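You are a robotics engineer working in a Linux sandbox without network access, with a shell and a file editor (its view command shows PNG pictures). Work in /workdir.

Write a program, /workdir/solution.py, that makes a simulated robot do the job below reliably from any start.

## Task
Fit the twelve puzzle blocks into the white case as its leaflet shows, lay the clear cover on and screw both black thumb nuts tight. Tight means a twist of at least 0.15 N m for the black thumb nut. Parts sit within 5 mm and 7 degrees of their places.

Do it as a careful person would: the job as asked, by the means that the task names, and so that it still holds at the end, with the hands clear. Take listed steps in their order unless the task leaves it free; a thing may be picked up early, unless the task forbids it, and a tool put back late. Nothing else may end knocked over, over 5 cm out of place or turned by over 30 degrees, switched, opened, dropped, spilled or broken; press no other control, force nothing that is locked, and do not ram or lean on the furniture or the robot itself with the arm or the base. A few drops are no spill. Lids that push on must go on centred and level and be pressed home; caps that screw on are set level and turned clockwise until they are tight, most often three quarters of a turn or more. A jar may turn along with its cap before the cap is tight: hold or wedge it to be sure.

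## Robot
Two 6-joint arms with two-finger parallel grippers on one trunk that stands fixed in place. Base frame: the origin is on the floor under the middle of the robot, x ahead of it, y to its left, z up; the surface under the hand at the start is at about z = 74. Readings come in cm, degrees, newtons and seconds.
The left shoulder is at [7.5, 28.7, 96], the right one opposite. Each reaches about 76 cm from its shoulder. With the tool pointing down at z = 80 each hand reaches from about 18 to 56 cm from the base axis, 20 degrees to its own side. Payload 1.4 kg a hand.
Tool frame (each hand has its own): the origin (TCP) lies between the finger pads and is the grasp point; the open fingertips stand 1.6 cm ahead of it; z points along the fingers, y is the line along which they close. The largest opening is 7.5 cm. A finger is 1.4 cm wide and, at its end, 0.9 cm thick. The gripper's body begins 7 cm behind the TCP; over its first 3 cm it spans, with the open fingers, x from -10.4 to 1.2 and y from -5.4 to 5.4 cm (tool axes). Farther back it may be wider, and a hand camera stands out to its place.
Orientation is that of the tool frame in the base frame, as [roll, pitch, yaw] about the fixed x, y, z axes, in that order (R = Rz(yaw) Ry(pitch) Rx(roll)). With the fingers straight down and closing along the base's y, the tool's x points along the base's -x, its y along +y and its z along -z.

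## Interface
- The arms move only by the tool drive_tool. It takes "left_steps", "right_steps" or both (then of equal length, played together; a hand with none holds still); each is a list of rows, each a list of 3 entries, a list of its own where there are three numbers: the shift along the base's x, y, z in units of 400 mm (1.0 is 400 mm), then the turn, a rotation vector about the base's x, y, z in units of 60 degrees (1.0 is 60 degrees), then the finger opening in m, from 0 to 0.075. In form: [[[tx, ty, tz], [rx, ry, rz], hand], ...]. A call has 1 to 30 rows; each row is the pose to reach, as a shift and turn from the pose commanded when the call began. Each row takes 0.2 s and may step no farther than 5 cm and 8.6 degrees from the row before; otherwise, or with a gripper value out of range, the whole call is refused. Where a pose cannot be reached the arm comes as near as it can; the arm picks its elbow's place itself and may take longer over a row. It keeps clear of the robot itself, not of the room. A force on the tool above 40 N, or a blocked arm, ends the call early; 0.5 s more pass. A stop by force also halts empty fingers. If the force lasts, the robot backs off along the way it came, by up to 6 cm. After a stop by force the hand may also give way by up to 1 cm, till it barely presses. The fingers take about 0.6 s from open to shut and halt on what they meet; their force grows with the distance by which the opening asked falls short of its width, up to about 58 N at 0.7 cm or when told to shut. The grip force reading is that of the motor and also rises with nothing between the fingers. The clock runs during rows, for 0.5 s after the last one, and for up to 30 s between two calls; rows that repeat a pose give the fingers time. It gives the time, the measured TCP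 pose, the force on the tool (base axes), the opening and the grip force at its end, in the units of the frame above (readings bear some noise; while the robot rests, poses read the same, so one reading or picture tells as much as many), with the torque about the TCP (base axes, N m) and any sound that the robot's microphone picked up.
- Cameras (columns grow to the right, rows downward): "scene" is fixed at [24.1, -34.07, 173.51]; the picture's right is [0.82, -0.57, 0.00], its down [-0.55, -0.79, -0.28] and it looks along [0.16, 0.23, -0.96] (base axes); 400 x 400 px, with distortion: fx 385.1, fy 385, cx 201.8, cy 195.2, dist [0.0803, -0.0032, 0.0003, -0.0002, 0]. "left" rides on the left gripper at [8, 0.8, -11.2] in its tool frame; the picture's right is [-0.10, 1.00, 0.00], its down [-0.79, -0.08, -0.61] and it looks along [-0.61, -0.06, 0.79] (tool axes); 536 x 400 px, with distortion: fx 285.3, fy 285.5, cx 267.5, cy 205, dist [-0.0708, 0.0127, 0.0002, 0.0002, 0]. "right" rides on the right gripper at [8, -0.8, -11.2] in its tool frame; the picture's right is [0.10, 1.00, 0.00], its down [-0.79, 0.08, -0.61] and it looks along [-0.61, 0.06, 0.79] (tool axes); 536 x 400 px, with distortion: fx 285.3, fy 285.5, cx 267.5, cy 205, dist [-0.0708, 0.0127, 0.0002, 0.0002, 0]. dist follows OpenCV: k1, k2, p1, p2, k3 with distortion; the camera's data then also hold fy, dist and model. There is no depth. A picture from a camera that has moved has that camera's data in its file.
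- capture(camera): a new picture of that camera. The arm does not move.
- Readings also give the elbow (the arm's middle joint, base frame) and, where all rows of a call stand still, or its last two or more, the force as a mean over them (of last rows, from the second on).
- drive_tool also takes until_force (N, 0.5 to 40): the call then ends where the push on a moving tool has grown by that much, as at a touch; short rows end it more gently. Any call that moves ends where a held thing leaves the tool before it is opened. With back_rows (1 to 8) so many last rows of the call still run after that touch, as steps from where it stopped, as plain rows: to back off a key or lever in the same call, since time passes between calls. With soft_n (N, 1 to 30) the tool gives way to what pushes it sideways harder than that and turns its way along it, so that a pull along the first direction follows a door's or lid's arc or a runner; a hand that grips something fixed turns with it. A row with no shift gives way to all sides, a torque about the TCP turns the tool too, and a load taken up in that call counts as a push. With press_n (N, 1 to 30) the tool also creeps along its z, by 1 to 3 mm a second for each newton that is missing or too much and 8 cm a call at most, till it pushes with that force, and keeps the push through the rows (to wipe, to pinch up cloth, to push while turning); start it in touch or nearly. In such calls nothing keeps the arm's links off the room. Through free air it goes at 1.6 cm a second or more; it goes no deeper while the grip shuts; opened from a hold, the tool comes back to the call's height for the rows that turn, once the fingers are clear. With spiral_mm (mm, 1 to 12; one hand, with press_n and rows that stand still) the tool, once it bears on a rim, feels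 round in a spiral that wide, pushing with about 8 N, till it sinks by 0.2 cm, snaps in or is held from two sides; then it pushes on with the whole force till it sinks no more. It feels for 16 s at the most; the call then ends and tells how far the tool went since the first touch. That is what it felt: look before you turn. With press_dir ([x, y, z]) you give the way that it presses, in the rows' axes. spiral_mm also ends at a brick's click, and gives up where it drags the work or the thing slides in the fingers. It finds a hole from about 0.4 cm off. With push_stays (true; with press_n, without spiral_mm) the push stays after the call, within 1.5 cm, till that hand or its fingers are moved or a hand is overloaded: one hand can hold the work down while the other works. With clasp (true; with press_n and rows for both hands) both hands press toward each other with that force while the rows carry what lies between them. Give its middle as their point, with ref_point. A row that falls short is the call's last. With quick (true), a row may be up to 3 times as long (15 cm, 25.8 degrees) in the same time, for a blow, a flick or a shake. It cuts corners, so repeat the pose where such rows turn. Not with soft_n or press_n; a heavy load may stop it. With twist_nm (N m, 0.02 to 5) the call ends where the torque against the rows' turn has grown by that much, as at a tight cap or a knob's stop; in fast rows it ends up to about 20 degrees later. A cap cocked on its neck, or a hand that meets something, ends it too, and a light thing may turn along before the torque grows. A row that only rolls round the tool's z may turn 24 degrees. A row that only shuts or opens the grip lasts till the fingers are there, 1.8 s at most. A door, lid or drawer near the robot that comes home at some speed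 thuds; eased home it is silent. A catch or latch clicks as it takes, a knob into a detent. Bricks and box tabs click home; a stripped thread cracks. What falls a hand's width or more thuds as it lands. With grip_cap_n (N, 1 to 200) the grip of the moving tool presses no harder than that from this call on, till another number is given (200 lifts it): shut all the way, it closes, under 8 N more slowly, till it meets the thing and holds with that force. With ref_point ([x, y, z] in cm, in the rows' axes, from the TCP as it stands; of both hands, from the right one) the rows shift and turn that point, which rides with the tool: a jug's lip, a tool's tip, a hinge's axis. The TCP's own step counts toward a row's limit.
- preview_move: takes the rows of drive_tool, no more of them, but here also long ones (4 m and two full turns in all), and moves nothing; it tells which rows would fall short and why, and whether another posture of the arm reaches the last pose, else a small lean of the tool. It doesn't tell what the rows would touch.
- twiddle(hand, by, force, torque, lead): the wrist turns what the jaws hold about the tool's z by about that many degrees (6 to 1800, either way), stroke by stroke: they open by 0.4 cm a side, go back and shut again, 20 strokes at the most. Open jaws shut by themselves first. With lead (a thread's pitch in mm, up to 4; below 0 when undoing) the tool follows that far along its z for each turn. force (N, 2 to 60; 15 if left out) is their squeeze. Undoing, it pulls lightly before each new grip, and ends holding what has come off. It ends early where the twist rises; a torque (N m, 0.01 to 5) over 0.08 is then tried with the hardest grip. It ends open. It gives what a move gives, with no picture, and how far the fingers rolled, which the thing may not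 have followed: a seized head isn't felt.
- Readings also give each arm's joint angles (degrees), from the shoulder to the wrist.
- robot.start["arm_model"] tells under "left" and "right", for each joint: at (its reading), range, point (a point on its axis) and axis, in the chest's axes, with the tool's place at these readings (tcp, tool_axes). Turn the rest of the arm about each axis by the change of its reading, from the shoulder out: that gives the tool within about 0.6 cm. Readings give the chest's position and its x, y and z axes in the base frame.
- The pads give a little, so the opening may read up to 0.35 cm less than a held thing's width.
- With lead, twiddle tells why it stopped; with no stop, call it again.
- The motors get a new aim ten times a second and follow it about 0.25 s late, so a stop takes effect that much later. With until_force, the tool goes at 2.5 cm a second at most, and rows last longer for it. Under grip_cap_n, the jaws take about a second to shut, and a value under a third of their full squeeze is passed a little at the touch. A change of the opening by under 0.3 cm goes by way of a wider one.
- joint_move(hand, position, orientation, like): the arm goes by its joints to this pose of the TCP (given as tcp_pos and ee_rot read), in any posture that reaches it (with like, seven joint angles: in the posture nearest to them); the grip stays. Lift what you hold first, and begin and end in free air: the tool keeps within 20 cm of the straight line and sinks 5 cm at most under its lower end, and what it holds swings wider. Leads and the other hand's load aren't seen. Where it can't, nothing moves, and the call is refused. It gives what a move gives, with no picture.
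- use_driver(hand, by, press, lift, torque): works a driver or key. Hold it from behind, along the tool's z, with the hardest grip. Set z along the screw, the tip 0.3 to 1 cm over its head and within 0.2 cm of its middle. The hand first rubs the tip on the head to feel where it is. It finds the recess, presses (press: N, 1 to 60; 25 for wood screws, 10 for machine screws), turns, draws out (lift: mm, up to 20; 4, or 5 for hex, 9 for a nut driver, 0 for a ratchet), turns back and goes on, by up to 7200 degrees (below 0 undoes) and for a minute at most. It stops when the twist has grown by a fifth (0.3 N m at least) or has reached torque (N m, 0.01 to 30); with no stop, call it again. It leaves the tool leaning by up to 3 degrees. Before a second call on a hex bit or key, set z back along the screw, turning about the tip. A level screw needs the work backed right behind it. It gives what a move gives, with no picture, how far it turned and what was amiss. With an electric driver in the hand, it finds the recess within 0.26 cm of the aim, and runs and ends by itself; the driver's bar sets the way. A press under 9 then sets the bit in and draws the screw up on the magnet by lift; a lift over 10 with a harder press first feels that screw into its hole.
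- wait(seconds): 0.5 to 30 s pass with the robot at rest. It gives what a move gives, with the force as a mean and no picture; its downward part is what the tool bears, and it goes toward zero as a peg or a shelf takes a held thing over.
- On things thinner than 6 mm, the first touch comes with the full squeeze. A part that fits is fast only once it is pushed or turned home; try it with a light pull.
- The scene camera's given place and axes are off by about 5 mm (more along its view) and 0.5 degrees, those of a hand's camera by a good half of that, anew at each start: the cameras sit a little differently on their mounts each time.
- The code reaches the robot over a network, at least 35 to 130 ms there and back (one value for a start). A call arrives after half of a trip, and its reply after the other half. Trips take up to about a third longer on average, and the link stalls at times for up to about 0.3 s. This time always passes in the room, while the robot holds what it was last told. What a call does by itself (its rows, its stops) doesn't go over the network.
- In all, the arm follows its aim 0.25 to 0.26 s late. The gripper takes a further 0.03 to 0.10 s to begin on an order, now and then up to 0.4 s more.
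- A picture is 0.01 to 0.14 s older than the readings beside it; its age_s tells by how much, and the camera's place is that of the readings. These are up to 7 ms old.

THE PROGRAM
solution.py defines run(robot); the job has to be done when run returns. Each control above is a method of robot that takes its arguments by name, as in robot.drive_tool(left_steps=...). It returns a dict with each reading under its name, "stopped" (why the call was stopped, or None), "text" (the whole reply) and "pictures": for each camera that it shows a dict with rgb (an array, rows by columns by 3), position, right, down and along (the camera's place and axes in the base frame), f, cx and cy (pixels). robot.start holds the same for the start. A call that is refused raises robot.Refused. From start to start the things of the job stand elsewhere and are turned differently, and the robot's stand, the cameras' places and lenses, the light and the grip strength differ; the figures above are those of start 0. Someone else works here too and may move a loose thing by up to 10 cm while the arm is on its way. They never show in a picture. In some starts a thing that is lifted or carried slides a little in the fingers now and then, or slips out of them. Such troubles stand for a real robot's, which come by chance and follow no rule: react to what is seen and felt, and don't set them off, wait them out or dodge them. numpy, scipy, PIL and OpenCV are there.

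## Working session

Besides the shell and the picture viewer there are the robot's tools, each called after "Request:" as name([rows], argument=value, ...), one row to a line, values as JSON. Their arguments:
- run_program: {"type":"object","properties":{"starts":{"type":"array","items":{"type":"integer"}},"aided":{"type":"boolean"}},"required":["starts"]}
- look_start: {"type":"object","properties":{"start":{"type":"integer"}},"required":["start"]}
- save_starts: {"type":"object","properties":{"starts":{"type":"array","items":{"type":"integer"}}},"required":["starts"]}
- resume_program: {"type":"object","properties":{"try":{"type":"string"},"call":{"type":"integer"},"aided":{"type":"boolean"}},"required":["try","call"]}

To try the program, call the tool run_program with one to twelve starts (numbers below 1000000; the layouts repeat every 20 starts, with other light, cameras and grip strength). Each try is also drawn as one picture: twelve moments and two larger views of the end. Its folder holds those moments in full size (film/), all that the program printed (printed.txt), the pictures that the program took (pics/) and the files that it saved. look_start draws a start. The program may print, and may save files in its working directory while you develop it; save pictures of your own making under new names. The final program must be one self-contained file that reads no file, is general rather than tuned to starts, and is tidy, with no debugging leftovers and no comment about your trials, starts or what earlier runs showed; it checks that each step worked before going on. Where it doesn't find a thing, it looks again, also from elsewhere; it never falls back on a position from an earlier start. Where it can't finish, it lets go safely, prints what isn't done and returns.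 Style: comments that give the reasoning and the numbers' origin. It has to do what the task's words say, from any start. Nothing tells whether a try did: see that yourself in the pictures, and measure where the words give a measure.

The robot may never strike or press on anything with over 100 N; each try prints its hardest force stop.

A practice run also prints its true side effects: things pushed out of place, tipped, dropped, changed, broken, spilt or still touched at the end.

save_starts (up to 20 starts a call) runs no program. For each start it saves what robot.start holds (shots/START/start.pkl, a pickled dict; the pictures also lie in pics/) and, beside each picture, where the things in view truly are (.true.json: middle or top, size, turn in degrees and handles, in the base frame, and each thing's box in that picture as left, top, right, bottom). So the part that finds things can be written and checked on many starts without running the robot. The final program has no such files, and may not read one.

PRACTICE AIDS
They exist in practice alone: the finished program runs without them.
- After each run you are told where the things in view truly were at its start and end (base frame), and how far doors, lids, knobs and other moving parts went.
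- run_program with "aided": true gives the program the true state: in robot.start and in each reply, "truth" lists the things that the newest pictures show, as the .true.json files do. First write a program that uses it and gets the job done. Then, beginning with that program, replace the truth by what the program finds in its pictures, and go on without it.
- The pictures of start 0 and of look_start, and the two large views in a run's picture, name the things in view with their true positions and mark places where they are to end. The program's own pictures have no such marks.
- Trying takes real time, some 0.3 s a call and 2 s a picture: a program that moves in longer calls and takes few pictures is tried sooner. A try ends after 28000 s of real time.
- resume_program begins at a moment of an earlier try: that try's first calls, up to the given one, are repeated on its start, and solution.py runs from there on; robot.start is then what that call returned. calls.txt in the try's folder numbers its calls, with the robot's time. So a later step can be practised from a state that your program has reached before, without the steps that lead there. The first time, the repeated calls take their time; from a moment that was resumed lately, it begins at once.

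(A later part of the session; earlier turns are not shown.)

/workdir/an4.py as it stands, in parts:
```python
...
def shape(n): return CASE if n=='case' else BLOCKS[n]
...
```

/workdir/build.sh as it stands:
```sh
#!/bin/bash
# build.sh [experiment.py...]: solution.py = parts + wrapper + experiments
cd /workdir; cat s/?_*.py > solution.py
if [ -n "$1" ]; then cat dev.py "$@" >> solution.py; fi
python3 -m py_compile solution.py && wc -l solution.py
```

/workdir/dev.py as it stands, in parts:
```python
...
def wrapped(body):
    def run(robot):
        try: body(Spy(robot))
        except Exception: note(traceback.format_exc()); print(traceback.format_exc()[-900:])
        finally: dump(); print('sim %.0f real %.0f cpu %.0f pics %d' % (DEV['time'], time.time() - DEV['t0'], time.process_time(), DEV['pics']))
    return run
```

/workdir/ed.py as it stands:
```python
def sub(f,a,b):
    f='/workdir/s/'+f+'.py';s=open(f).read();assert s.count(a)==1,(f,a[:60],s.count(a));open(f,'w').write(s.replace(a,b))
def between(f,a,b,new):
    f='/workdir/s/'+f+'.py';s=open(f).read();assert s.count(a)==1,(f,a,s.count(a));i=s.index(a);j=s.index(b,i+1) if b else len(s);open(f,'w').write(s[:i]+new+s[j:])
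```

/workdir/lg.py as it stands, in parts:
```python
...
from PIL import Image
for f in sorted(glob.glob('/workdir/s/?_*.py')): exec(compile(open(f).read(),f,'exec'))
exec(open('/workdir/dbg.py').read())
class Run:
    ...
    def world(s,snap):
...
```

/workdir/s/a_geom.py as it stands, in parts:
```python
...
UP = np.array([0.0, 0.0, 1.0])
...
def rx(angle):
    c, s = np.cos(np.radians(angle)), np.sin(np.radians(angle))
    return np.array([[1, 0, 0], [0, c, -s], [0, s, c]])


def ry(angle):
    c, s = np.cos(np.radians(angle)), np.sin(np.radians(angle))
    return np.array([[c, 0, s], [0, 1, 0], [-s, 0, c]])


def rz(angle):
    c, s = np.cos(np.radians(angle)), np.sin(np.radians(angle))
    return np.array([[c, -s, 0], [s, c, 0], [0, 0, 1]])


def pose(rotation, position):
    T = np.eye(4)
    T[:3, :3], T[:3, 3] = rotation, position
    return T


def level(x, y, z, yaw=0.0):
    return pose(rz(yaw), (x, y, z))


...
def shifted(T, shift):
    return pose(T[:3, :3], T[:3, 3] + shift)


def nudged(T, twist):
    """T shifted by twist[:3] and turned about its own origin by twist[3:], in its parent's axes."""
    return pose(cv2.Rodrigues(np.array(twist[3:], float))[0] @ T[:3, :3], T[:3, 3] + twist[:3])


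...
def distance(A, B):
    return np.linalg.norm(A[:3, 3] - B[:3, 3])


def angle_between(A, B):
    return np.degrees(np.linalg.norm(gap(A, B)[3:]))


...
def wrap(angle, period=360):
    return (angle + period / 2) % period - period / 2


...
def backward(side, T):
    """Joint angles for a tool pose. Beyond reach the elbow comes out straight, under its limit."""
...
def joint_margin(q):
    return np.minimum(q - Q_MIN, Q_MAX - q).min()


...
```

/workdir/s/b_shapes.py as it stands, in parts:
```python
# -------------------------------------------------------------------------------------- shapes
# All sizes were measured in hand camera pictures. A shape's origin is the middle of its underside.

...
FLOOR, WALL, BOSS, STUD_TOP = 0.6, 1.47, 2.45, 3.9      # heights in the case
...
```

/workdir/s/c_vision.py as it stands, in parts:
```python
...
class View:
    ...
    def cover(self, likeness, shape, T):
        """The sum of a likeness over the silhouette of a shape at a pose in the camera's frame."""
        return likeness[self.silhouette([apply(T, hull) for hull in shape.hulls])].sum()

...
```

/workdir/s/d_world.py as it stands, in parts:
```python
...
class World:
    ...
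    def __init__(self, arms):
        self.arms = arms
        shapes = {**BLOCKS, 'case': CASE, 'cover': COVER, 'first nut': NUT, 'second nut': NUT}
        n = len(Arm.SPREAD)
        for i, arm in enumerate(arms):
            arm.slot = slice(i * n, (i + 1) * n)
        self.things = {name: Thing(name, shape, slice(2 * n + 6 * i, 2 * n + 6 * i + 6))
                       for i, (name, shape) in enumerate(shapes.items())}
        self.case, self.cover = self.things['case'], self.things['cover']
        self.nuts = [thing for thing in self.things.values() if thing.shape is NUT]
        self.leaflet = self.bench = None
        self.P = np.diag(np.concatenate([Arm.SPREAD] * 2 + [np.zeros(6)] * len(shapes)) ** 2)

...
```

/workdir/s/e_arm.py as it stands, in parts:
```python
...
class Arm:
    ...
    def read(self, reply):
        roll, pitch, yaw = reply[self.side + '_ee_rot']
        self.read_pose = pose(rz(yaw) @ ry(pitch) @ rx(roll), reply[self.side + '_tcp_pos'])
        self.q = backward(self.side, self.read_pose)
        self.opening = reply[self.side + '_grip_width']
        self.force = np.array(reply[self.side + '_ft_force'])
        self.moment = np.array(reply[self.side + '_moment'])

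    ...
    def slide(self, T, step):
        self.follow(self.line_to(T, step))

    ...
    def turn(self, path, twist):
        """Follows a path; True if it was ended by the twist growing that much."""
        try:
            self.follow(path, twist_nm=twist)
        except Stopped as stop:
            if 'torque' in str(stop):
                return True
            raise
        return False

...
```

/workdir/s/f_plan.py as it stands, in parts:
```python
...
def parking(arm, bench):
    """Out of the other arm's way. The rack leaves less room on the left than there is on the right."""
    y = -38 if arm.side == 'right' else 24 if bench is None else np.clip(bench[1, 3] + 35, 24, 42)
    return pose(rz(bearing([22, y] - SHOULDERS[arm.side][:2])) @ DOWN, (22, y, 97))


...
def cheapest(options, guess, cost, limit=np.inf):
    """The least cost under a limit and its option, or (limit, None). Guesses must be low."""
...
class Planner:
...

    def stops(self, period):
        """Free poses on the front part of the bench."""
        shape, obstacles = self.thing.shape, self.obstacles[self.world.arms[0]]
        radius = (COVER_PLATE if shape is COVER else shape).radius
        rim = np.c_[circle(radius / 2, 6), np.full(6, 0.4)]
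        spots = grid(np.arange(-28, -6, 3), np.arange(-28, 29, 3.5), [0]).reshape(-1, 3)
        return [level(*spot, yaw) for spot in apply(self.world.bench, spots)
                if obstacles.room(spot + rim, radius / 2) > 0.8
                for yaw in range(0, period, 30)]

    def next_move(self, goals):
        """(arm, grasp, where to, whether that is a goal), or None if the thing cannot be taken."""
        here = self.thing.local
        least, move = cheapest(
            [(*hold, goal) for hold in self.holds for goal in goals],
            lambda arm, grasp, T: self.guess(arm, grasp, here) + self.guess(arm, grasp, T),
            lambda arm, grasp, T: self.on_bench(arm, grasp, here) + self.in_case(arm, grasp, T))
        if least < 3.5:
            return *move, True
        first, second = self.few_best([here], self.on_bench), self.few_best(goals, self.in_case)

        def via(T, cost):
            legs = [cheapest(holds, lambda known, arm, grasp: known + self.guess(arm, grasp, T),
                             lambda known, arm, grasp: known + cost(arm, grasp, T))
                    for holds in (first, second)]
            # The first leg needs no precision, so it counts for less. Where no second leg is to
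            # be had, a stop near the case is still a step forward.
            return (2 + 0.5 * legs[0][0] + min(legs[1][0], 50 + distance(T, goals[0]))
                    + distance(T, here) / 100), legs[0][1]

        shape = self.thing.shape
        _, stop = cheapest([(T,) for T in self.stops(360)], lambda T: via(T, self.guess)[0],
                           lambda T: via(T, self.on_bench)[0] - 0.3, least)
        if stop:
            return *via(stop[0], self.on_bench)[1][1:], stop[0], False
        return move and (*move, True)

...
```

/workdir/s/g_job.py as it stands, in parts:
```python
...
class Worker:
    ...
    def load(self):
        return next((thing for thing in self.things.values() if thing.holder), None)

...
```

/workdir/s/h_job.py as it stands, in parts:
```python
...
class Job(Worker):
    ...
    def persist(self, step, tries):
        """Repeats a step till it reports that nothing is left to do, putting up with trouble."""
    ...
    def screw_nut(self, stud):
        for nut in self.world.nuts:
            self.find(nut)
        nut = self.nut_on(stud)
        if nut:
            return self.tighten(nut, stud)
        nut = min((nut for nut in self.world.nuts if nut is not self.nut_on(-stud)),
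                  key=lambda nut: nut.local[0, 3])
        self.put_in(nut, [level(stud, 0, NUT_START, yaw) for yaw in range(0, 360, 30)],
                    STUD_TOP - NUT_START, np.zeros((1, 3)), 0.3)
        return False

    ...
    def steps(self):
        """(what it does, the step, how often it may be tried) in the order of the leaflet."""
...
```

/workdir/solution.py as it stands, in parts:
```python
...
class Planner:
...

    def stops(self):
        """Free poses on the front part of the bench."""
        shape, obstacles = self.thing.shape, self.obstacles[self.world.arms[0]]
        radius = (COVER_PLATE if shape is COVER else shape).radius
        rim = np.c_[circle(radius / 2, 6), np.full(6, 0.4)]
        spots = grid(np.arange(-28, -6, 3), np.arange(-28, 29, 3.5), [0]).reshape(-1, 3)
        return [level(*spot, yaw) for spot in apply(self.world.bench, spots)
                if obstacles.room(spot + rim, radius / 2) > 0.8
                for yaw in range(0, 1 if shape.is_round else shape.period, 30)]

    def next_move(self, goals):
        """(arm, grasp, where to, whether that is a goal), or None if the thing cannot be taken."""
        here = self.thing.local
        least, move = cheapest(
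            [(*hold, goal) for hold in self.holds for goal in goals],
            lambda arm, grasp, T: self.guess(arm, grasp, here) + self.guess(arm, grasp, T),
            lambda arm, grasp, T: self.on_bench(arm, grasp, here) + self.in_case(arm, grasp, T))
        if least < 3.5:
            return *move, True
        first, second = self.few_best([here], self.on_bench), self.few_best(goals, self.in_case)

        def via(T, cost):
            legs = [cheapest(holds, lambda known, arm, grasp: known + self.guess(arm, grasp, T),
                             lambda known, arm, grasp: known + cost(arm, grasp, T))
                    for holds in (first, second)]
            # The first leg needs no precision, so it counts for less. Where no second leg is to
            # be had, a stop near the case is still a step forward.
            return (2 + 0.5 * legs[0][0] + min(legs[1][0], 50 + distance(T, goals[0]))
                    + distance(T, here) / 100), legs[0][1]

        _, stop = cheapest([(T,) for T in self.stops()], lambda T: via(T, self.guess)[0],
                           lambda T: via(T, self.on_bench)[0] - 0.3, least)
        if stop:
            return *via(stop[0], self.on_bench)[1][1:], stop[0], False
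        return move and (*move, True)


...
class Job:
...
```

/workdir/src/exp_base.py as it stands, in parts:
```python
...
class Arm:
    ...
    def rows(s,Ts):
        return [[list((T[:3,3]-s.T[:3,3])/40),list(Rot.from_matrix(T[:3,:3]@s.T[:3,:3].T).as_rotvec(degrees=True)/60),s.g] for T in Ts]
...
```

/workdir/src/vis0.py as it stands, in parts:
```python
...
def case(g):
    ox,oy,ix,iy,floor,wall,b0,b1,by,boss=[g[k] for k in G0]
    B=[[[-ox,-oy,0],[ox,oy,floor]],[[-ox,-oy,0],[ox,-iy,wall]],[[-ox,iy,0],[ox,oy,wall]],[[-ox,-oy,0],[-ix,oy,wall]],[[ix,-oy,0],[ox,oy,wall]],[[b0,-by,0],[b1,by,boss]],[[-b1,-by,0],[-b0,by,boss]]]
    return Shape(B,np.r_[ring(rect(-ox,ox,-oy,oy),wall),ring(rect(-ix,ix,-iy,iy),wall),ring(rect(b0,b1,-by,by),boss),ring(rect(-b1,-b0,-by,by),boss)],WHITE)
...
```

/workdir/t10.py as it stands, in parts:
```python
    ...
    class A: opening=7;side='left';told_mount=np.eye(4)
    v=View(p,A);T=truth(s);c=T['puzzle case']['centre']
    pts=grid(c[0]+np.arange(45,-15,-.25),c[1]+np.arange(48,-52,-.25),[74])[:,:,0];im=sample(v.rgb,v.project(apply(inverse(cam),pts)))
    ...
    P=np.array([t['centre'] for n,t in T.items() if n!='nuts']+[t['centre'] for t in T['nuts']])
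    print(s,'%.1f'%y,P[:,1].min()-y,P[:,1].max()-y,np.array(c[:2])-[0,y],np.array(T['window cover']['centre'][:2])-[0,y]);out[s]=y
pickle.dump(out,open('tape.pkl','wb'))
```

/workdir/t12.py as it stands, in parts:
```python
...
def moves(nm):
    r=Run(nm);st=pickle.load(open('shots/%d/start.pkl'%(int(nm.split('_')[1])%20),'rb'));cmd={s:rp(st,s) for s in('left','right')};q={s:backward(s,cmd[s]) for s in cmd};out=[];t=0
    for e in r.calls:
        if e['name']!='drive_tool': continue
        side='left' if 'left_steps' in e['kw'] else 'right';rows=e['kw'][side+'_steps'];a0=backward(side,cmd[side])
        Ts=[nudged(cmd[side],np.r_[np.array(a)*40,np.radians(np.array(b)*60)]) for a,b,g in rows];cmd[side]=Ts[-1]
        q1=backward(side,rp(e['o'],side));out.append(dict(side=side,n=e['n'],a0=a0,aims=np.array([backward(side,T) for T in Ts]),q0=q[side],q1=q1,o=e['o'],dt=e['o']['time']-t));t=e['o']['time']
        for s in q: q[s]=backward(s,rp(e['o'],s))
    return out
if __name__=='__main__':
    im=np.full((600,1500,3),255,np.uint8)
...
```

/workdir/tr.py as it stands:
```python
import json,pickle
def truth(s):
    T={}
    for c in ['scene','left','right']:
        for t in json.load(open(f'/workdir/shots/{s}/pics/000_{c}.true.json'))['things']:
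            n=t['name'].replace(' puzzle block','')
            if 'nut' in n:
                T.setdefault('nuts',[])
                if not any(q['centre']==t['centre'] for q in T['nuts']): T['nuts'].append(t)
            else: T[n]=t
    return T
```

```bash
cd /workdir; cp -r s s_bak4; cat > x/full.py <<'E'
run = wrapped(run)
E
python3 - <<'E'
from ed import *
sub('f_plan',"""        shape = self.thing.shape
        _, stop = cheapest([(T,) for T in self.stops(360)], lambda T: via(T, self.guess)[0],""","""        _, stop = cheapest([(T,) for T in self.stops()], lambda T: via(T, self.guess)[0],""")
sub('f_plan',"def stops(self, period):","def stops(self):")
sub('f_plan',"for yaw in range(0, period, 30)]","for yaw in range(0, 360, 30)]")
sub('f_plan',"self.stops(360)]","self.stops()]")
E
cat > mock.py <<'E'
"""Kinematic stand-in for the robot and the vision: only to check the logic."""
import sys,pickle,glob,time,traceback,io,contextlib
for f in sorted(glob.glob('/workdir/s/?_*.py')): exec(compile(open(f).read(),f,'exec'))
from tr import truth
from scipy.spatial.transform import Rotation
np.set_printoptions(precision=2,suppress=True,linewidth=200)
NAMES=dict(straight='I',squat='P',branched='Y',corner='V',elbow='L',cross='X',forked='F',zigzag='Z',arch='U',hammer='T',stair='W',stepped='N')
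NOTES=[]
def note(*a): NOTES.append(' '.join(map(str,a)))
def dump(): pass
BENCH_AT=pickle.load(open('bench.pkl','rb'))
class Mock:
    class Refused(Exception): pass
    def __init__(s,n):
        s.start=pickle.load(open(f'shots/{n}/start.pkl','rb'));s.o={k:v for k,v in s.start.items() if k!='pictures'};s.cmd={};s.q={};s.t=0;s.pics=0;s.n=n;s.job=None
        for side in 'left','right':
            r,p,y=s.o[side+'_ee_rot'];s.cmd[side]=pose(rz(y)@ry(p)@rx(r),s.o[side+'_tcp_pos']);s.q[side]=backward(side,s.cmd[side])
    def capture(s,camera): s.pics+=1;return dict(pictures=s.start['pictures'])
    def drive_tool(s,**k):
        side='left' if 'left_steps' in k else 'right';T0=last=s.cmd[side];rows=k[side+'_steps'];assert len(rows)<=30;stopped=None
        if 'twist_nm' in k and any(n.in_case and n.local[2,3]<76.95 and distance(n.local,T0)<5 for n in s.job.world.nuts): rows=rows[:1];stopped='torque grew'
        for a,b,g in rows:
            T=nudged(T0,np.r_[np.array(a)*40,np.radians(np.array(b)*60)]);assert distance(T,last)<=5 and angle_between(T,last)<=8.6 and 0<=g<=.075;last=T
            q=backward(side,T)
            if joint_margin(q)<-1: note('LIMIT',q)
        s.cmd[side]=T;T=shifted(T,.33*UP);s.t+=.55+.2*len(rows)
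        if g==0 and s.job and any(n.in_case and distance(n.local,T)<4 for n in s.job.world.nuts):
            T[2,3]=max(T[2,3],max(n.local[2,3] for n in s.job.world.nuts if distance(n.local,T)<4)+2.25)
        s.o[side+'_ee_rot']=Rotation.from_matrix(T[:3,:3]).as_euler('xyz',degrees=True);s.o[side+'_tcp_pos']=T[:3,3]
        s.o[side+'_grip_width']=g*100 if g>0 else s.job.grasp.width-.15;return dict(s.o,stopped=stopped,text='')
def make(n,T=None):
    r=Mock(n);job=r.job=Job(r);w=job.world;T=T or truth(n)
    f=lambda t,y=None:level(*t['centre'][:2],74,t['yaw'] if y is None else -90+wrap(t['yaw']+90,180))
    for m,k in NAMES.items(): w.things[k].local=f(T[m])
    w.case.local=f(T['puzzle case'],1);w.cover.local=f(T['window cover'],1)
    for m,t in zip(('first nut','second nut'),T['nuts']): w.things[m].local=f(t)
    for t in w.things.values(): t.sure=True
    x,y,yb=BENCH_AT[n];w.leaflet,w.bench=level(x,y,74),level(x,yb,74)
    for a in job.arms: a.slide(parking(a,w.bench),3)
    def look(arm): r.pics+=1
    job.look=look
    return r,job
def play(r,job):
    for name,step,tries in job.steps():
        try:
            with contextlib.redirect_stdout(io.StringIO()): job.persist(step,min(tries,6))
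        except Trouble as e:
            note('FAIL',name.replace(' ','_'))
            if job.load: job.load.local=job.load.pose;job.load.holder=None
            if name.startswith('fit'): b=job.things[name[-1]];b.local=job.case.local@b.shape.home;b.in_case=True
            elif 'cover' in name: b=job.world.cover;b.local=job.case.local@level(0,0,BOSS);b.in_case=True
def summary():
    o=[]
    for l in NOTES:
        if l.startswith('MOVE'): w=l.replace(' nut','').split();o.append(w[1][:2]+':'+w[2][0]+w[8]+('' if w[9]=='None' else 's'))
        elif l.startswith(('TROUBLE','FAIL','LIMIT','POKE')): o.append('['+l.replace('TROUBLE ','').replace('there is ','')+']')
        elif l.startswith('TURN'): w=l.split();o.append('turn:%s%d/%s'%(w[1][0],float(w[2])-float(w[3]),w[4]))
    return ' '.join(x for i,x in enumerate(o) if x not in o[max(0,i-1):i])
if __name__=='__main__':
  for n in map(int,sys.argv[1:]):
    r,job=make(n);t0=time.time();NOTES.clear();play(r,job)
    print(n,'cpu %.0f sim %.0f pics %d'%(time.time()-t0,r.t,r.pics),summary(),flush=True)
E
export OMP_NUM_THREADS=1; (timeout 550 python3 mock.py 0 1 2 > /tmp/m0.txt 2>&1 &) ; timeout 550 python3 mock.py 9 10 11; cat /tmp/m0.txt
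```

```text
9 cpu 31 sim 712 pics 138 I:l0 P:l0 V:r-12 Y:r12 X:l0 L:r42s L:r0 Z:l0 F:r-12 T:l0 U:r0 N:r0 W:l0 co:r0 fi:l0 turn:r160/0 se:l0 turn:l160/0
10 cpu 112 sim 531 pics 119 I:l0 P:l0 V:r0 Y:r12 X:l0 L:r0 Z:l0 F:r0 T:l0 U:r0 N:r0 W:l-12 co:l12 fi:l0 turn:r160/0 se:l32s [no free way for the left arm] se:l32s [no free way for the left arm] se:l32s [no free way for the left arm] se:l42s [no free way for the left arm] se:l42s [no free way for the left arm] se:l42s [no free way for the left arm] [FAIL screw_the_second_nut_tight]
11 cpu 99 sim 667 pics 130 [the I is out of reach] [FAIL fit_the_I] P:l0 V:r0 Y:r12 X:l0 [the L is out of reach] [FAIL fit_the_L] Z:l0 F:r0 T:l0 U:r0 N:r0s N:r0 W:l0 co:r22 se:l-12 turn:r160/0 fi:l0 turn:l160/0
0 cpu 37 sim 732 pics 143 I:l0 P:l0 V:r0 Y:r22 X:l42s X:r0 L:r32s L:r0 Z:l22 F:r0 T:l0 U:r0 N:r0 W:l0 co:r22 fi:r0 turn:r160/0 se:l-12 turn:l160/0
1 cpu 30 sim 696 pics 138 I:l0 P:l0 V:r0 Y:r0 X:l0 L:r12 Z:l12 F:r0 T:l0 U:r-12 N:r0 W:l42s W:l0 co:r12 fi:r0 turn:r160/0 se:l0 turn:l160/0
2 cpu 53 sim 740 pics 147 I:l0 [no free way for the left arm] I:l12 P:l0 V:r0 Y:r0 X:l42s X:l0 L:r42s L:r0 Z:l0 F:r0 T:l0 U:r-12 N:r0 W:l0 co:l12 se:l0 turn:r160/0 fi:l-12 [no free way for the left arm] fi:l-12 [no free way for the left arm] fi:l0 [no free way for the left arm] fi:l-12 turn:l160/0
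```

```bash
cd /workdir; export OMP_NUM_THREADS=1; ./build.sh x/full.py; nohup python3 mock.py 3 4 5 6 7 8 12 13 14 15 16 17 18 19 > /tmp/m1.txt 2>&1 &
```

```text
2088 solution.py
```

Request:
run_program(starts=[0,1,9,27])

```text
start 0: the program ran to its end; ended at 313 s after 139 calls; force stops 0; side effects: none; picture: runs/014_start0/film.png
truly, at the start (base frame, cm): puzzle case middle [42.4, -3.0, 75.9], turned -90.0 degrees; straight puzzle block middle [34.3, 18.0, 74.9], turned -169.0 degrees; squat puzzle block middle [50.6, 23.9, 74.9], turned 44.0 degrees; branched puzzle block middle [60.0, -23.0, 74.9], turned -90.0 degrees; corner puzzle block middle [52.9, -25.6, 74.9], turned -140.0 degrees; elbow puzzle block middle [63.6, -32.2, 74.9], turned 55.0 degrees; cross puzzle block middle [67.7, 21.1, 74.9], turned -7.0 degrees; forked puzzle block middle [43.6, -26.0, 74.9], turned -97.0 degrees; zigzag puzzle block middle [57.5, 10.5, 74.9], turned 19.0 degrees; arch puzzle block middle [45.6, -36.4, 74.9], turned 175.0 degrees; hammer puzzle block middle [40.4, 16.0, 74.9], turned -91.0 degrees; stair puzzle block middle [36.2, 27.3, 74.9], turned 60.0 degrees; stepped puzzle block middle [36.7, -34.7, 74.9], turned 168.0 degrees; window cover middle [56.5, -6.0, 75.1], turned -90.0 degrees; black thumb nut middle [33.6, 10.8, 74.7], turned 175.0 degrees; black thumb nut middle [59.9, 19.2, 74.7], turned -135.0 degrees
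truly, at the end (base frame, cm): puzzle case middle [42.4, -3.0, 75.9], turned -90.0 degrees; straight puzzle block middle [43.2, 4.2, 75.4], turned -90.0 degrees; squat puzzle block middle [44.6, 1.8, 75.4], turned -90.0 degrees; branched puzzle block middle [45.6, -3.0, 75.4], turned -91.0 degrees; corner puzzle block middle [44.7, -8.7, 75.4], turned -90.0 degrees; elbow puzzle block middle [63.6, -32.2, 74.9], turned 55.0 degrees; cross puzzle block middle [73.8, 22.3, 74.9], turned 2.0 degrees; forked puzzle block middle [43.6, -26.0, 74.9], turned -97.0 degrees; zigzag puzzle block middle [57.5, 10.5, 74.9], turned 19.0 degrees; arch puzzle block middle [45.6, -36.4, 74.9], turned 175.0 degrees; hammer puzzle block middle [40.4, 16.0, 74.9], turned -91.0 degrees; stair puzzle block middle [36.2, 27.3, 74.9], turned 60.0 degrees; stepped puzzle block middle [36.7, -34.7, 74.9], turned 168.0 degrees; window cover middle [56.5, -6.0, 75.1], turned -90.0 degrees; black thumb nut middle [33.6, 10.8, 74.7], turned 175.0 degrees; black thumb nut middle [59.9, 19.2, 74.7], turned -135.0 degrees
Trying again, as the X is not where it was.
Trying again, as the X is out of reach.
Trying again, as the X is out of reach.
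Trying again, as the X is out of reach.
Trying again, as the X is out of reach.
Trying again, as the X is out of reach.
Trying again, as the X is out of reach.
Trying again, as the X is out of reach.
Trying again, as the X is out of reach.
Trying again, as the X is out of reach.
Trying again, as the X is out of reach.
Trying again, as the X is out of reach.
Trying again, as the X is out of reach.
Trying again, as the X is out of reach.
Giving up, as a step kept failing. Not done: fit the X; fit the L; fit the Z; fit the F; fit the T; fit the U; fit the N; fit the W; lay the cover on; screw the first nut tight; screw the second nut tight.
sim 313 real 667 cpu 124 pics 67

start 1: the program ran to its end; ended at 707 s after 342 calls; force stops 0; side effects: none; picture: runs/014_start1/film.png
truly, at the start (base frame, cm): puzzle case middle [38.0, -4.9, 75.9], turned -86.0 degrees; straight puzzle block middle [52.2, 26.4, 74.9], turned -7.0 degrees; squat puzzle block middle [32.4, 20.7, 74.9], turned 3.0 degrees; branched puzzle block middle [51.2, -28.6, 74.9], turned -112.0 degrees; corner puzzle block middle [31.6, -35.8, 74.9], turned 151.0 degrees; elbow puzzle block middle [59.5, -32.8, 74.9], turned 149.0 degrees; cross puzzle block middle [44.3, 25.7, 74.9], turned -69.0 degrees; forked puzzle block middle [31.5, -25.5, 74.9], turned 160.0 degrees; zigzag puzzle block middle [42.0, 15.7, 74.9], turned -37.0 degrees; arch puzzle block middle [43.4, -21.6, 74.9], turned -39.0 degrees; hammer puzzle block middle [50.7, 14.9, 74.9], turned -139.0 degrees; stair puzzle block middle [68.2, 23.8, 74.9], turned 62.0 degrees; stepped puzzle block middle [44.6, -30.7, 74.9], turned 95.0 degrees; window cover middle [51.5, -6.0, 75.1], turned -90.0 degrees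; black thumb nut middle [30.2, 12.0, 74.7], turned 20.0 degrees; black thumb nut middle [32.0, 27.1, 74.7], turned 17.0 degrees
truly, at the end (base frame, cm): puzzle case middle [38.0, -4.9, 75.9], turned -86.0 degrees; straight puzzle block middle [38.4, 2.4, 75.4], turned -86.0 degrees; squat puzzle block middle [40.0, 0.2, 75.4], turned -86.0 degrees; branched puzzle block middle [41.2, -4.7, 75.4], turned -86.0 degrees; corner puzzle block middle [40.6, -10.3, 75.4], turned -86.0 degrees; elbow puzzle block middle [39.7, -7.9, 75.4], turned -86.0 degrees; cross puzzle block middle [38.6, -2.4, 75.4], turned 5.0 degrees; forked puzzle block middle [37.2, -5.7, 75.4], turned -85.0 degrees; zigzag puzzle block middle [37.4, -8.8, 75.4], turned -86.0 degrees; arch puzzle block middle [35.9, -11.4, 75.4], turned -86.0 degrees; hammer puzzle block middle [35.2, 0.6, 75.4], turned -86.0 degrees; stepped puzzle block middle [34.9, -6.7, 75.4], turned -86.0 degrees; window cover middle [51.5, -6.0, 75.1], turned -90.0 degrees; black thumb nut middle [30.2, 12.0, 74.7], turned 20.0 degrees; black thumb nut middle [32.0, 27.1, 74.7], turned 17.0 degrees; brass thumb nut middle [36.5, -43.5, 74.7], turned 0.0 degrees
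Trying again, as the Z is not where it was.
Trying again, as the W is out of reach.
Trying again, as the W is out of reach.
Trying again, as the W is out of reach.
Trying again, as the W is out of reach.
Trying again, as the W is out of reach.
Trying again, as the W is out of reach.
Trying again, as the W is out of reach.
Trying again, as the W is out of reach.
Trying again, as the W is out of reach.
Trying again, as the W is out of reach.
Trying again, as the W is out of reach.
Trying again, as the W is out of reach.
Trying again, as the W is out of reach.
Trying again, as the W is out of reach.
Giving up, as a step kept failing. Not done: fit the W; lay the cover on; screw the first nut tight; screw the second nut tight.
sim 707 real 1381 cpu 173 pics 150

start 9: the program ran to its end; ended at 1320 s after 681 calls; force stops 0; side effects: none; picture: runs/014_start9/film.png
truly, at the start (base frame, cm): puzzle case middle [30.6, -0.4, 75.9], turned -94.0 degrees; straight puzzle block middle [44.2, 30.0, 74.9], turned 116.0 degrees; squat puzzle block middle [24.1, 26.4, 74.9], turned -78.0 degrees; branched puzzle block middle [50.6, -29.6, 74.9], turned -98.0 degrees; corner puzzle block middle [42.7, -29.9, 74.9], turned 1.0 degrees; elbow puzzle block middle [61.4, -30.3, 74.9], turned 169.0 degrees; cross puzzle block middle [40.0, 22.5, 74.9], turned 100.0 degrees; forked puzzle block middle [49.2, -19.3, 74.9], turned 46.0 degrees; zigzag puzzle block middle [31.3, 25.5, 74.9], turned 87.0 degrees; arch puzzle block middle [34.0, -28.3, 74.9], turned 163.0 degrees; hammer puzzle block middle [46.3, 14.7, 74.9], turned -76.0 degrees; stair puzzle block middle [23.6, 17.7, 74.9], turned 130.0 degrees; stepped puzzle block middle [34.8, -18.4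, 74.9], turned -160.0 degrees; window cover middle [45.9, -1.9, 75.1], turned -87.0 degrees; black thumb nut middle [35.1, 17.0, 74.7], turned -94.0 degrees; black thumb nut middle [49.7, 22.4, 74.7], turned -9.0 degrees
truly, at the end (base frame, cm): puzzle case middle [30.6, -0.8, 75.9], turned -95.0 degrees; straight puzzle block middle [32.0, 6.4, 75.4], turned 85.0 degrees; squat puzzle block middle [33.4, 3.9, 75.4], turned -95.0 degrees; branched puzzle block middle [33.8, -1.1, 75.4], turned -94.0 degrees; corner puzzle block middle [32.4, -6.6, 75.4], turned -94.0 degrees; elbow puzzle block middle [31.9, -4.1, 75.4], turned -94.0 degrees; cross puzzle block middle [31.6, 1.4, 75.4], turned 176.0 degrees; forked puzzle block middle [29.7, -1.6, 75.4], turned -94.0 degrees; zigzag puzzle block middle [29.5, -4.7, 75.4], turned 86.0 degrees; arch puzzle block middle [27.7, -7.0, 75.4], turned -94.0 degrees; hammer puzzle block middle [28.7, 5.0, 75.4], turned -96.0 degrees; stair puzzle block middle [28.4, 1.8, 75.4], turned -94.0 degrees; stepped puzzle block middle [27.3, -2.3, 75.4], turned -94.0 degrees; window cover middle [30.5, -0.7, 77.5], turned -95.0 degrees; black thumb nut middle [29.8, -10.6, 77.5], turned -2.0 degrees; black thumb nut middle [31.4, 9.0, 77.5], turned -38.0 degrees
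Trying again, as there is no free way for the right arm.
Trying again, as there is no free way for the right arm.
Trying again, as there is no free way for the right arm.
Trying again, as there is no free way for the right arm.
Trying again, as there is no free way for the right arm.
Trying again, as there is no free way for the right arm.
Trying again, as there is no free way for the right arm.
Trying again, as there is no free way for the right arm.
Trying again, as the left arm did not get there (out of reach).
Trying again, as the left arm did not get there (out of reach).
Trying again, as the left arm did not get there (out of reach).
Trying again, as the left arm did not get there (out of reach).
sim 1320 real 2626 cpu 190 pics 225

start 27: the program ran to its end; ended at 556 s after 295 calls; force stops 0; side effects: pz hammer is still touched; picture: runs/014_start27/film.png
truly, at the start (base frame, cm): puzzle case middle [36.6, -2.3, 75.9], turned 83.0 degrees; straight puzzle block middle [60.8, 30.5, 74.9], turned 86.0 degrees; squat puzzle block middle [29.4, 19.4, 74.9], turned -52.0 degrees; branched puzzle block middle [55.1, -22.4, 74.9], turned -91.0 degrees; corner puzzle block middle [41.2, -32.8, 74.9], turned -95.0 degrees; elbow puzzle block middle [42.0, -24.1, 74.9], turned 20.0 degrees; cross puzzle block middle [34.9, 26.6, 74.9], turned -164.0 degrees; forked puzzle block middle [32.8, -24.8, 74.9], turned -174.0 degrees; zigzag puzzle block middle [50.4, 16.2, 74.9], turned 67.0 degrees; arch puzzle block middle [34.3, -36.9, 74.9], turned 178.0 degrees; hammer puzzle block middle [66.4, 24.0, 74.9], turned 156.0 degrees; stair puzzle block middle [51.5, 24.3, 74.9], turned 144.0 degrees; stepped puzzle block middle [49.0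, -32.6, 74.9], turned 53.0 degrees; window cover middle [50.7, -5.7, 75.1], turned -92.0 degrees; black thumb nut middle [33.3, 12.9, 74.7], turned 114.0 degrees; black thumb nut middle [40.2, 18.6, 74.7], turned -10.0 degrees
truly, at the end (base frame, cm): puzzle case middle [36.5, -2.3, 75.9], turned 83.0 degrees; straight puzzle block middle [38.2, 4.8, 75.4], turned 83.0 degrees; squat puzzle block middle [39.5, 2.3, 75.4], turned -97.0 degrees; corner puzzle block middle [38.2, -8.2, 75.4], turned -97.0 degrees; elbow puzzle block middle [37.8, -5.6, 75.4], turned -96.0 degrees; forked puzzle block middle [35.5, -2.9, 75.4], turned -99.0 degrees; zigzag puzzle block middle [35.2, -6.1, 75.4], turned 82.0 degrees; arch puzzle block middle [34.3, -36.9, 74.9], turned 178.0 degrees; hammer puzzle block middle [22.4, 30.7, 95.3], turned -176.0 degrees; stair puzzle block middle [51.5, 24.3, 74.9], turned 144.0 degrees; stepped puzzle block middle [49.0, -32.6, 74.9], turned 53.0 degrees; window cover middle [50.7, -5.7, 75.1], turned -92.0 degrees; black thumb nut middle [33.3, 12.9, 74.7], turned 114.0 degrees; black thumb nut middle [40.2, 18.6, 74.7], turned -10.0 degrees; brass thumb nut middle [36.5, -43.5, 74.7], turned 0.0 degrees; clamp bar middle [44.6, -54.0, 74.4], turned -90.0 degrees
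Trying again, as there is no free way for the left arm.
Trying again, as there is no free way for the left arm.
Trying again, as there is no free way for the left arm.
Trying again, as there is no free way for the left arm.
Trying again, as there is no free way for the left arm.
Trying again, as there is no free way for the left arm.
Trying again, as there is no free way for the left arm.
Trying again, as there is no free way for the left arm.
Trying again, as there is no free way for the left arm.
Trying again, as there is no free way for the left arm.
Trying again, as there is no free way for the left arm.
Trying again, as there is no free way for the left arm.
Trying again, as there is no free way for the left arm.
Trying again, as there is no free way for the left arm.
Trying again, as there is no free way for the left arm.
Giving up, as a step kept failing. Not done: fit the T; fit the U; fit the N; fit the W; lay the cover on; screw the first nut tight; screw the second nut tight.
sim 556 real 1116 cpu 131 pics 134
```

```bash
cd /workdir; cat /tmp/m1.txt; grep -v " look " runs/014_start9/notes.txt | grep -v "lined\|down\|gripped" | cut -c1-170
```

```text
3 cpu 107 sim 598 pics 130 I:l42s [no free way for the left arm] I:l42s [no free way for the left arm] I:l42s [no free way for the left arm] I:l42s [no free way for the left arm] I:l42s [no free way for the left arm] I:l42s [no free way for the left arm] [FAIL fit_the_I] P:l0 V:r0 Y:r12 X:l0 [the L is out of reach] [FAIL fit_the_L] Z:l0 F:r0 T:l-12 [no free way for the left arm] T:l0 [no free way for the left arm] T:l-12 [no free way for the left arm] T:l0 [no free way for the left arm] T:l-12 [no free way for the left arm] T:l0 [no free way for the left arm] [FAIL fit_the_T] U:r0 N:r0 W:l0 co:r22 fi:l0 turn:r160/0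 se:l0 turn:l160/0
4 cpu 214 sim 803 pics 152 [the I is out of reach] [FAIL fit_the_I] P:l0s P:l12 V:r0 Y:r22 X:l12 L:r22s L:r0 Z:l22 F:r0 T:l0 U:r-12 N:r0 W:l12s W:r0 co:r-12 se:l22s se:r0 turn:r160/0 fi:l32s [no free way for the left arm] fi:l-12 turn:l160/0
5 cpu 85 sim 1069 pics 171 I:l12 P:r12 V:r0 Y:r0 X:l12 L:r-12 Z:l-12 F:r0 T:l42s T:l0 [the U is out of reach] [FAIL fit_the_U] N:r0 W:l12 co:r22 se:l0s se:r0 turn:r160/0 fi:l0 turn:r160/0 [the first nut does not get tight] [the first nut cannot be turned where it is] [FAIL screw_the_second_nut_tight]
6 cpu 66 sim 675 pics 138 I:l0 P:l0 V:r22s V:r0 Y:r-12 X:l0 L:r0 Z:r0 F:r0 T:l0 [no free way for the left arm] T:l-12 U:r0 N:r0 [the W is out of reach] [FAIL fit_the_W] co:r0 fi:r0 turn:r160/0 se:l0 turn:l160/0
7 cpu 72 sim 721 pics 153 I:l22s [no free way for the left arm] I:l0 P:l0 V:r0 Y:r12 X:l0 L:r0 Z:l0 F:r0 T:l32s [no free way for the left arm] [in recovery no free way for the left arm] [no free way for the left arm] [in recovery no free way for the left arm] [no free way for the left arm] [in recovery no free way for the left arm] [no free way for the left arm] [in recovery no free way for the left arm] [no free way for the left arm] [in recovery no free way for the left arm] [no free way for the left arm] [in recovery no free way for the left arm] [FAIL fit_the_T] U:r0 N:r-12 W:l-12 [no free way for the left arm] W:l0 [no free way for the left arm] W:l12s W:l0 co:r12 fi:r0 turn:r160/0 se:l0 turn:l160/0
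8 cpu 63 sim 676 pics 126 [the I is out of reach] [FAIL fit_the_I] P:l0 V:r0 Y:r22 X:l0 L:r12 Z:l0 F:r12 T:l-12 U:r0 N:r0 W:l0 co:l12 se:l0 turn:r160/0 fi:l-12 turn:l160/0
12 cpu 83 sim 783 pics 152 I:l22 [no free way for the left arm] I:l22 [no free way for the left arm] I:l22 [no free way for the left arm] I:l22 [no free way for the left arm] I:l22 [no free way for the left arm] I:l22 [no free way for the left arm] [FAIL fit_the_I] P:l0 V:r0 Y:r12 X:l0 L:r12s L:r0 Z:l0 F:r0s F:r0 T:l0 U:r0 N:r12s N:r0 W:l0 co:l32s co:l0 fi:l0 turn:r160/0 se:l-12 turn:l160/0
13 cpu 49 sim 739 pics 147 I:l12 P:l-12 V:r42s [no free way for the right arm] V:r42s [no free way for the right arm] V:r42s [no free way for the right arm] V:r42s [no free way for the right arm] V:r42s [no free way for the right arm] V:r42s [no free way for the right arm] [FAIL fit_the_V] Y:r22 X:l0 L:r32s L:r12 Z:l0 F:r12 T:l0 U:r0s U:r0 N:r12 W:l12 co:l-12 fi:l0 turn:r160/0 se:l42s se:l0 turn:l160/0
14 cpu 40 sim 731 pics 142 I:l12 [no free way for the left arm] I:l12 [no free way for the left arm] I:l12 [no free way for the left arm] I:l22 P:l0 V:r0 Y:r12 X:l0 L:r0 Z:l0 F:r22s F:r0 T:l-12 U:r0 N:r0 W:l0 co:l-12 fi:l0 turn:r160/0 se:l0 [no free way for the left arm] se:l0 turn:l160/0
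15 cpu 91 sim 775 pics 152 [the I is out of reach] [FAIL fit_the_I] P:l0 V:r0 Y:r22 X:l0 L:r32s L:r12 Z:l0 [no free way for the left arm] Z:l0 F:l12s F:l0 T:l22s T:l0 U:r0 N:r0s N:r0 W:l0 co:l32s co:l0 fi:r0 turn:r160/0 se:l0 turn:l160/0
16 cpu 90 sim 576 pics 127 I:l12 [no free way for the left arm] I:l12 [no free way for the left arm] I:l12 [no free way for the left arm] I:l22 P:l0 V:r0 Y:r32s Y:r12 X:l0 L:r12 Z:l0 F:r0 T:l0 U:l0 N:r0 W:l0 co:l22 se:l0 turn:r160/0 [the first nut is out of reach] [FAIL screw_the_second_nut_tight]
17 cpu 41 sim 672 pics 137 I:l0 P:l0 V:r0 [the Y is out of reach] [FAIL fit_the_Y] X:l32s X:l0 L:r12 Z:l0 F:l12 T:l0 U:r0 N:r12 W:l12 co:l-12 se:l0 turn:r160/0 fi:l0 turn:l160/0
18 cpu 54 sim 622 pics 142 I:l0 P:l0 V:r-12 Y:r32s Y:r0 X:l0 L:r22s L:r0 Z:l0 F:r0 T:l32s T:l0 U:r12 N:r12 W:l0 co:r12 fi:l0 turn:r160/0 se:l22 [no free way for the left arm] [in recovery no free way for the left arm] [no free way for the left arm] [in recovery no free way for the left arm] [no free way for the left arm] [in recovery no free way for the left arm] [no free way for the left arm] [in recovery no free way for the left arm] [no free way for the left arm] [in recovery no free way for the left arm] [no free way for the left arm] [in recovery no free way for the left arm] [FAIL screw_the_second_nut_tight]
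19 cpu 78 sim 1107 pics 170 [the I is out of reach] [FAIL fit_the_I] P:l0s P:l12 V:r-12 Y:r-12 X:l12 L:r0 Z:r22 F:r0 T:l0 U:r0 N:r0 W:r12 co:r-12 se:l-12s se:r0 turn:r160/0 fi:l32s fi:l0 turn:r160/0 [the first nut does not get tight] [the first nut cannot be turned where it is] [FAIL screw_the_second_nut_tight]
  84.7 #32 p14 MOVE I left w 1.5 yaw 90 tilt 0 None
 113.6 #50 p22 in hand I lowest 11.0 [ 0.18  0.22 12.22 -0.15 -0.16  0.21] F [-0.5 -0.2  0.8]
 117.0 #53 p23 PLACED I True [ 1.36 -0.19 -0.49 -0.52  0.75  0.03]
 117.0 #53 p23 MOVE P left w 4.7 yaw 0 tilt 0 None
 147.7 #71 p31 in hand P lowest 0.0 [ 0.44 -0.18 -0.22  0.17 -0.   -0.2 ] F [-0.5  0.8  0.5]
 151.0 #74 p32 PLACED P True [-0.63 -0.89 -1.01 -0.01 -0.01  0.2 ]
 151.0 #74 p32 MOVE V right w 4.7 yaw 90 tilt -12 None
 190.1 #93 p40 in hand V lowest 6.0 [-0.5   1.37  6.53 -0.01 -0.1   0.05] F [-0.1  0.6  1. ]
 193.6 #96 p41 PLACED V True [-1.99 -2.02 -0.5  -0.64 -0.87  0.35]
 193.6 #96 p41 POKE left [4.   1.74 1.7 ] [-0.    0.81 -0.  ]
 215.2 #105 p44 short 1.90
 216.4 #106 p44 short 0.98
 217.3 #107 p44 short 0.07
 221.1 #110 p45 POKE left [4.86 0.8  1.7 ] [ 0.89 -0.   -0.  ]
 237.9 #118 p48 short 2.29
 239.1 #119 p48 short 0.65
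 240.0 #120 p48 short 0.65
 244.7 #124 p49 MOVE Y right w 1.5 yaw 90 tilt 12 None
 284.6 #145 p58 in hand Y lowest 0.0 [-0.53 -0.25 -0.72 -0.18 -0.21  0.29] F [ 0.  -0.4  1.8]
 288.3 #148 p59 PLACED Y True [-0.49 -1.   -0.44 -0.39  0.05  0.68]
 288.3 #148 p59 MOVE X left w 4.7 yaw 0 tilt 0 None
 322.0 #165 p66 in hand X lowest 8.5 [ 0.76 -0.57  9.   -0.12 -0.15  0.15] F [-0.7  0.9  1.8]
 325.4 #168 p67 PLACED X True [ 0.88 -0.75 -0.83  0.17 -0.48  1.87]
 325.4 #168 p67 MOVE L right w 3.1 yaw 180 tilt 32 [ 47.4  -26.53]
 332.5 #169 p67 TROUBLE there is no free way for the right arm
 332.5 #170 p68 MOVE L right w 3.1 yaw 180 tilt 22 [ 47.4  -26.53]
 332.5 #170 p68 TROUBLE there is no free way for the right arm
 332.5 #171 p69 MOVE L right w 3.1 yaw 180 tilt 42 [ 47.4  -26.53]
 332.5 #171 p69 TROUBLE there is no free way for the right arm
 332.5 #172 p70 MOVE L right w 3.1 yaw 180 tilt 32 [ 47.4  -26.53]
 332.5 #172 p70 TROUBLE there is no free way for the right arm
 332.5 #173 p71 MOVE L right w 3.1 yaw 180 tilt 42 [ 47.4  -26.53]
 332.5 #173 p71 TROUBLE there is no free way for the right arm
 332.5 #174 p72 MOVE L right w 3.1 yaw 180 tilt 32 [ 47.4  -26.53]
 332.5 #174 p72 TROUBLE there is no free way for the right arm
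 332.5 #175 p73 MOVE L right w 3.1 yaw 180 tilt 22 [ 47.4  -26.53]
 332.5 #175 p73 TROUBLE there is no free way for the right arm
 332.5 #176 p74 MOVE L right w 3.1 yaw 180 tilt 42 [ 47.4  -26.53]
 378.4 #186 p78 TROUBLE there is no free way for the right arm
 393.1 #195 p81 MOVE L right w 6.3 yaw 90 tilt 0 None
 436.2 #219 p92 in hand L lowest 9.6 [-0.7  -0.53  9.51 -0.16  0.23  0.01] F [-0.7  0.1  0.6]
 439.7 #222 p93 PLACED L True [-1.53 -1.46 -0.65 -0.35  0.62 -2.22]
 439.7 #222 p93 POKE left [ 5.6  -1.49  1.7 ] [-0.    0.84 -0.  ]
 464.6 #233 p97 short 2.94
 466.0 #234 p97 short -0.19
 469.7 #237 p98 MOVE Z left w 3.1 yaw 90 tilt 0 None
 505.3 #257 p107 in hand Z lowest 0.0 [ 0.09 -0.01 -1.44  0.29  0.17  0.08] F [-0.2 -0.1  0.5]
 509.1 #260 p108 PLACED Z True [-0.65 -1.42 -1.05  0.79 -0.43 -0.87]
 509.1 #260 p108 MOVE F right w 4.7 yaw 90 tilt -12 None
 557.0 #284 p118 in hand F lowest 7.3 [-0.4  -0.52  8.21 -0.23  0.32  0.19] F [-0.1  0.7  1.3]
 560.4 #287 p119 PLACED F True [-0.63  0.12 -0.38 -0.63 -0.11 -0.03]
 560.4 #287 p119 MOVE T left w 4.7 yaw 0 tilt 0 None
 595.2 #306 p127 in hand T lowest 8.1 [ 1.4   0.05  9.21  0.03 -0.08  0.21] F [-0.7 -0.3  0.4]
 598.6 #309 p128 PLACED T True [-0.07  1.19 -1.19 -0.2  -0.13  0.29]
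 598.6 #309 p128 MOVE U right w 4.7 yaw 180 tilt 0 None
 634.6 #328 p136 in hand U lowest 8.0 [-0.02 -0.3   9.23 -0.15  0.04  0.05] F [-0.4 -0.4  2.1]
 637.9 #331 p137 PLACED U True [-0.25 -0.38 -0.04 -0.14 -0.26 -0.44]
 637.9 #331 p137 MOVE N right w 3.1 yaw 180 tilt 0 None
 671.8 #351 p146 in hand N lowest 8.8 [-0.28  0.28  9.03  0.27  0.05 -0.1 ] F [-0.2  1.1  0.7]
 675.3 #354 p147 PLACED N True [ 0.01 -0.05 -0.02  0.03 -0.04  0.15]
 675.3 #354 p147 MOVE W left w 3.1 yaw 90 tilt 0 None
 687.4 #356 p147 TROUBLE the left arm did not get there (out of reach)
 687.4 #357 p148 MOVE W left w 3.1 yaw 90 tilt -12 None
 689.0 #358 p148 TROUBLE the left arm did not get there (out of reach)
 689.0 #359 p149 MOVE W left w 3.1 yaw 90 tilt 12 None
 690.6 #360 p149 TROUBLE the left arm did not get there (out of reach)
 690.6 #361 p150 MOVE W left w 3.1 yaw 90 tilt 0 None
 692.3 #362 p150 TROUBLE the left arm did not get there (out of reach)
 692.3 #363 p151 MOVE W right w 3.1 yaw 180 tilt 0 None
 736.6 #384 p160 in hand W lowest 9.2 [ 0.07 -0.1  14.69  0.06 -0.01 -0.22] F [0.6 0.5 1.9]
 741.9 #386 p161 in hand W lowest 9.2 [-0.04 -0.23  9.75 -0.16 -0.29 -0.09] F [-0.6 -0.3  0.6]
 745.3 #389 p162 PLACED W True [ 0.01 -0.28 -0.5   0.29 -0.83 -0.03]
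 745.3 #389 p162 MOVE cover left w 1.4 yaw 0 tilt 12 None
 779.1 #406 p169 in hand cover lowest 0.0 [-0.51 -1.51  0.01 -0.07 -0.03 -0.07] F [0.6 0.  0.4]
 783.0 #409 p170 PLACED cover True [-0.35 -1.07 -0.51 -0.16 -0.04 -0.01]
 783.0 #409 p170 MOVE second nut left w 2.5 yaw 0 tilt 0 None
 812.2 #425 p177 in hand second nut lowest 0.0 [ 0.62 -0.72  4.99  0.   -0.19  0.22] F [0.2 0.2 1.9]
 817.5 #427 p178 in hand second nut lowest 0.0 [-0.23  0.81  1.23  0.3  -0.33 -0.31] F [ 0.4 -0.3  1.5]
 821.3 #430 p179 PLACED second nut True [-0.55  0.9   0.15  0.02 -0.16 -0.29]
 821.3 #430 p179 TURN right 135.27926299927475 -24.720737000725265 0
 848.5 #440 p182 stroke 0 height 5.68 turned 159 False M [-0.08 -0.12  0.03] F [0.1 0.1 4.6]
 862.6 #447 p183 stroke 1 height 5.12 turned 159 False M [-0.18 -0.02  0.05] F [ 0.  -2.2 15. ]
 876.9 #454 p184 stroke 2 height 4.60 turned 159 False M [-0.21 -0.03  0.04] F [ 0.3 -2.4 14. ]
 891.2 #461 p185 stroke 3 height 4.10 turned 159 False M [-0.06 -0.17  0.03] F [-0.7 -3.7 15.3]
 905.6 #468 p186 stroke 4 height 3.59 turned 159 False M [-0.2  -0.03  0.01] F [-0.5 -1.9 14.6]
 919.8 #475 p187 stroke 5 height 3.22 turned 159 False M [-0.23  0.01  0.02] F [-0.4 -1.8 14.2]
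 934.2 #482 p188 stroke 6 height 2.79 turned 159 False M [-0.29 -0.03  0.03] F [ 0.9 -1.1 14.4]
 948.6 #489 p189 stroke 7 height 2.44 turned 159 False M [-0.28 -0.04  0.01] F [-0.1 -0.3 16.1]
 963.1 #496 p190 stroke 8 height 1.97 turned 159 False M [-0.13  0.13  0.04] F [ 0.4 -2.5 14. ]
 977.4 #503 p191 stroke 9 height 1.52 turned 159 False M [-0.2   0.12  0.05] F [ 0.2 -1.4 14.9]
 991.7 #510 p192 stroke 10 height 1.15 turned 159 False M [-0.23  0.06  0.02] F [ 1.2 -1.5 15.7]
1006.1 #517 p193 stroke 11 height 0.71 turned 159 False M [-0.13 -0.14 -0.01] F [-0.2 -2.3 15.5]
1020.5 #524 p194 stroke 12 height 0.30 turned 159 False M [-0.08  0.08  0.05] F [ 1.7 -2.3 12.4]
1034.9 #531 p195 STOPPED drive_tool stopped in row 16 (right hand): the torque grew by the amount asked; the commanded pose is now the measured one
1034.9 #531 p195 stroke 13 height -0.19 turned 118 True M [-0.15  0.18 -0.04] F [-0.5  0.9  0.2]
1044.8 #538 p196 STOPPED drive_tool stopped in row 3 (right hand): the torque grew by the amount asked; the commanded pose is now the measured one
1044.8 #538 p196 stroke 14 height -0.49 turned 3 True M [ 0.06 -0.06 -0.03] F [-1.1  0.1 -0.9]
1050.4 #543 p197 MOVE first nut left w 2.5 yaw 0 tilt 0 None
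1089.1 #563 p205 in hand first nut lowest 0.0 [ 1.33 -0.89  0.16  0.14 -0.09 -0.12] F [ 1.1 -1.   1.2]
1092.5 #566 p206 PLACED first nut True [ 1.05 -0.13 -0.1  -0.3   0.08 -0.11]
1092.5 #566 p206 TURN left 56.6596066479418 -103.3403933520582 0
1117.1 #577 p210 stroke 0 height 5.41 turned 159 False M [-0.12  0.07  0.02] F [0.5 0.1 4.6]
1131.4 #584 p211 stroke 1 height 4.95 turned 159 False M [-0.17 -0.08 -0.02] F [-1.7  0.4 12.1]
1145.4 #591 p212 stroke 2 height 4.45 turned 159 False M [-0.11 -0.04  0.02] F [-1.6  0.4 11.4]
1159.7 #598 p213 stroke 3 height 3.93 turned 159 False M [0.02 0.01 0.02] F [-1.4 -0.9 10.6]
1174.0 #605 p214 stroke 4 height 3.46 turned 159 False M [0.   0.16 0.01] F [-0.2  0.6 12.9]
1188.3 #612 p215 stroke 5 height 3.01 turned 159 False M [-0.13 -0.12  0.02] F [-2.6  0.7 12. ]
1202.5 #619 p216 stroke 6 height 2.55 turned 159 False M [-0.1   0.18  0.07] F [-2.3  0.2 12.9]
1216.8 #626 p217 stroke 7 height 2.10 turned 159 False M [0.01 0.13 0.01] F [-0.6 -0.6 12.4]
1230.9 #633 p218 stroke 8 height 1.59 turned 159 False M [-0.03  0.31  0.03] F [-0.7  0.1 13.6]
1245.0 #640 p219 stroke 9 height 1.14 turned 159 False M [-0.05 -0.01  0.  ] F [-1.7 -0.3 13. ]
1259.1 #647 p220 stroke 10 height 0.70 turned 159 False M [-0.02  0.08  0.01] F [-1.8 -0.2 11.5]
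1273.2 #654 p221 stroke 11 height 0.24 turned 159 False M [-0.04  0.22  0.01] F [-1.4  0.2 14.7]
1287.2 #661 p222 stroke 12 height -0.23 turned 159 False M [ 0.    0.21 -0.01] F [-1.  -1.7 12.2]
1300.8 #668 p223 STOPPED drive_tool stopped in row 17 (left hand): the torque grew by the amount asked; the commanded pose is now the measured one
1300.8 #668 p223 stroke 13 height -0.68 turned 124 True M [-0.02 -0.22 -0.08] F [-0.7  1.1  0.1]
1310.5 #675 p224 STOPPED drive_tool stopped in row 3 (left hand): the torque grew by the amount asked; the commanded pose is now the measured one
1310.5 #675 p224 stroke 14 height -1.02 turned 3 True M [-0.34 -0.19 -0.07] F [0.7 0.5 0.4]
```

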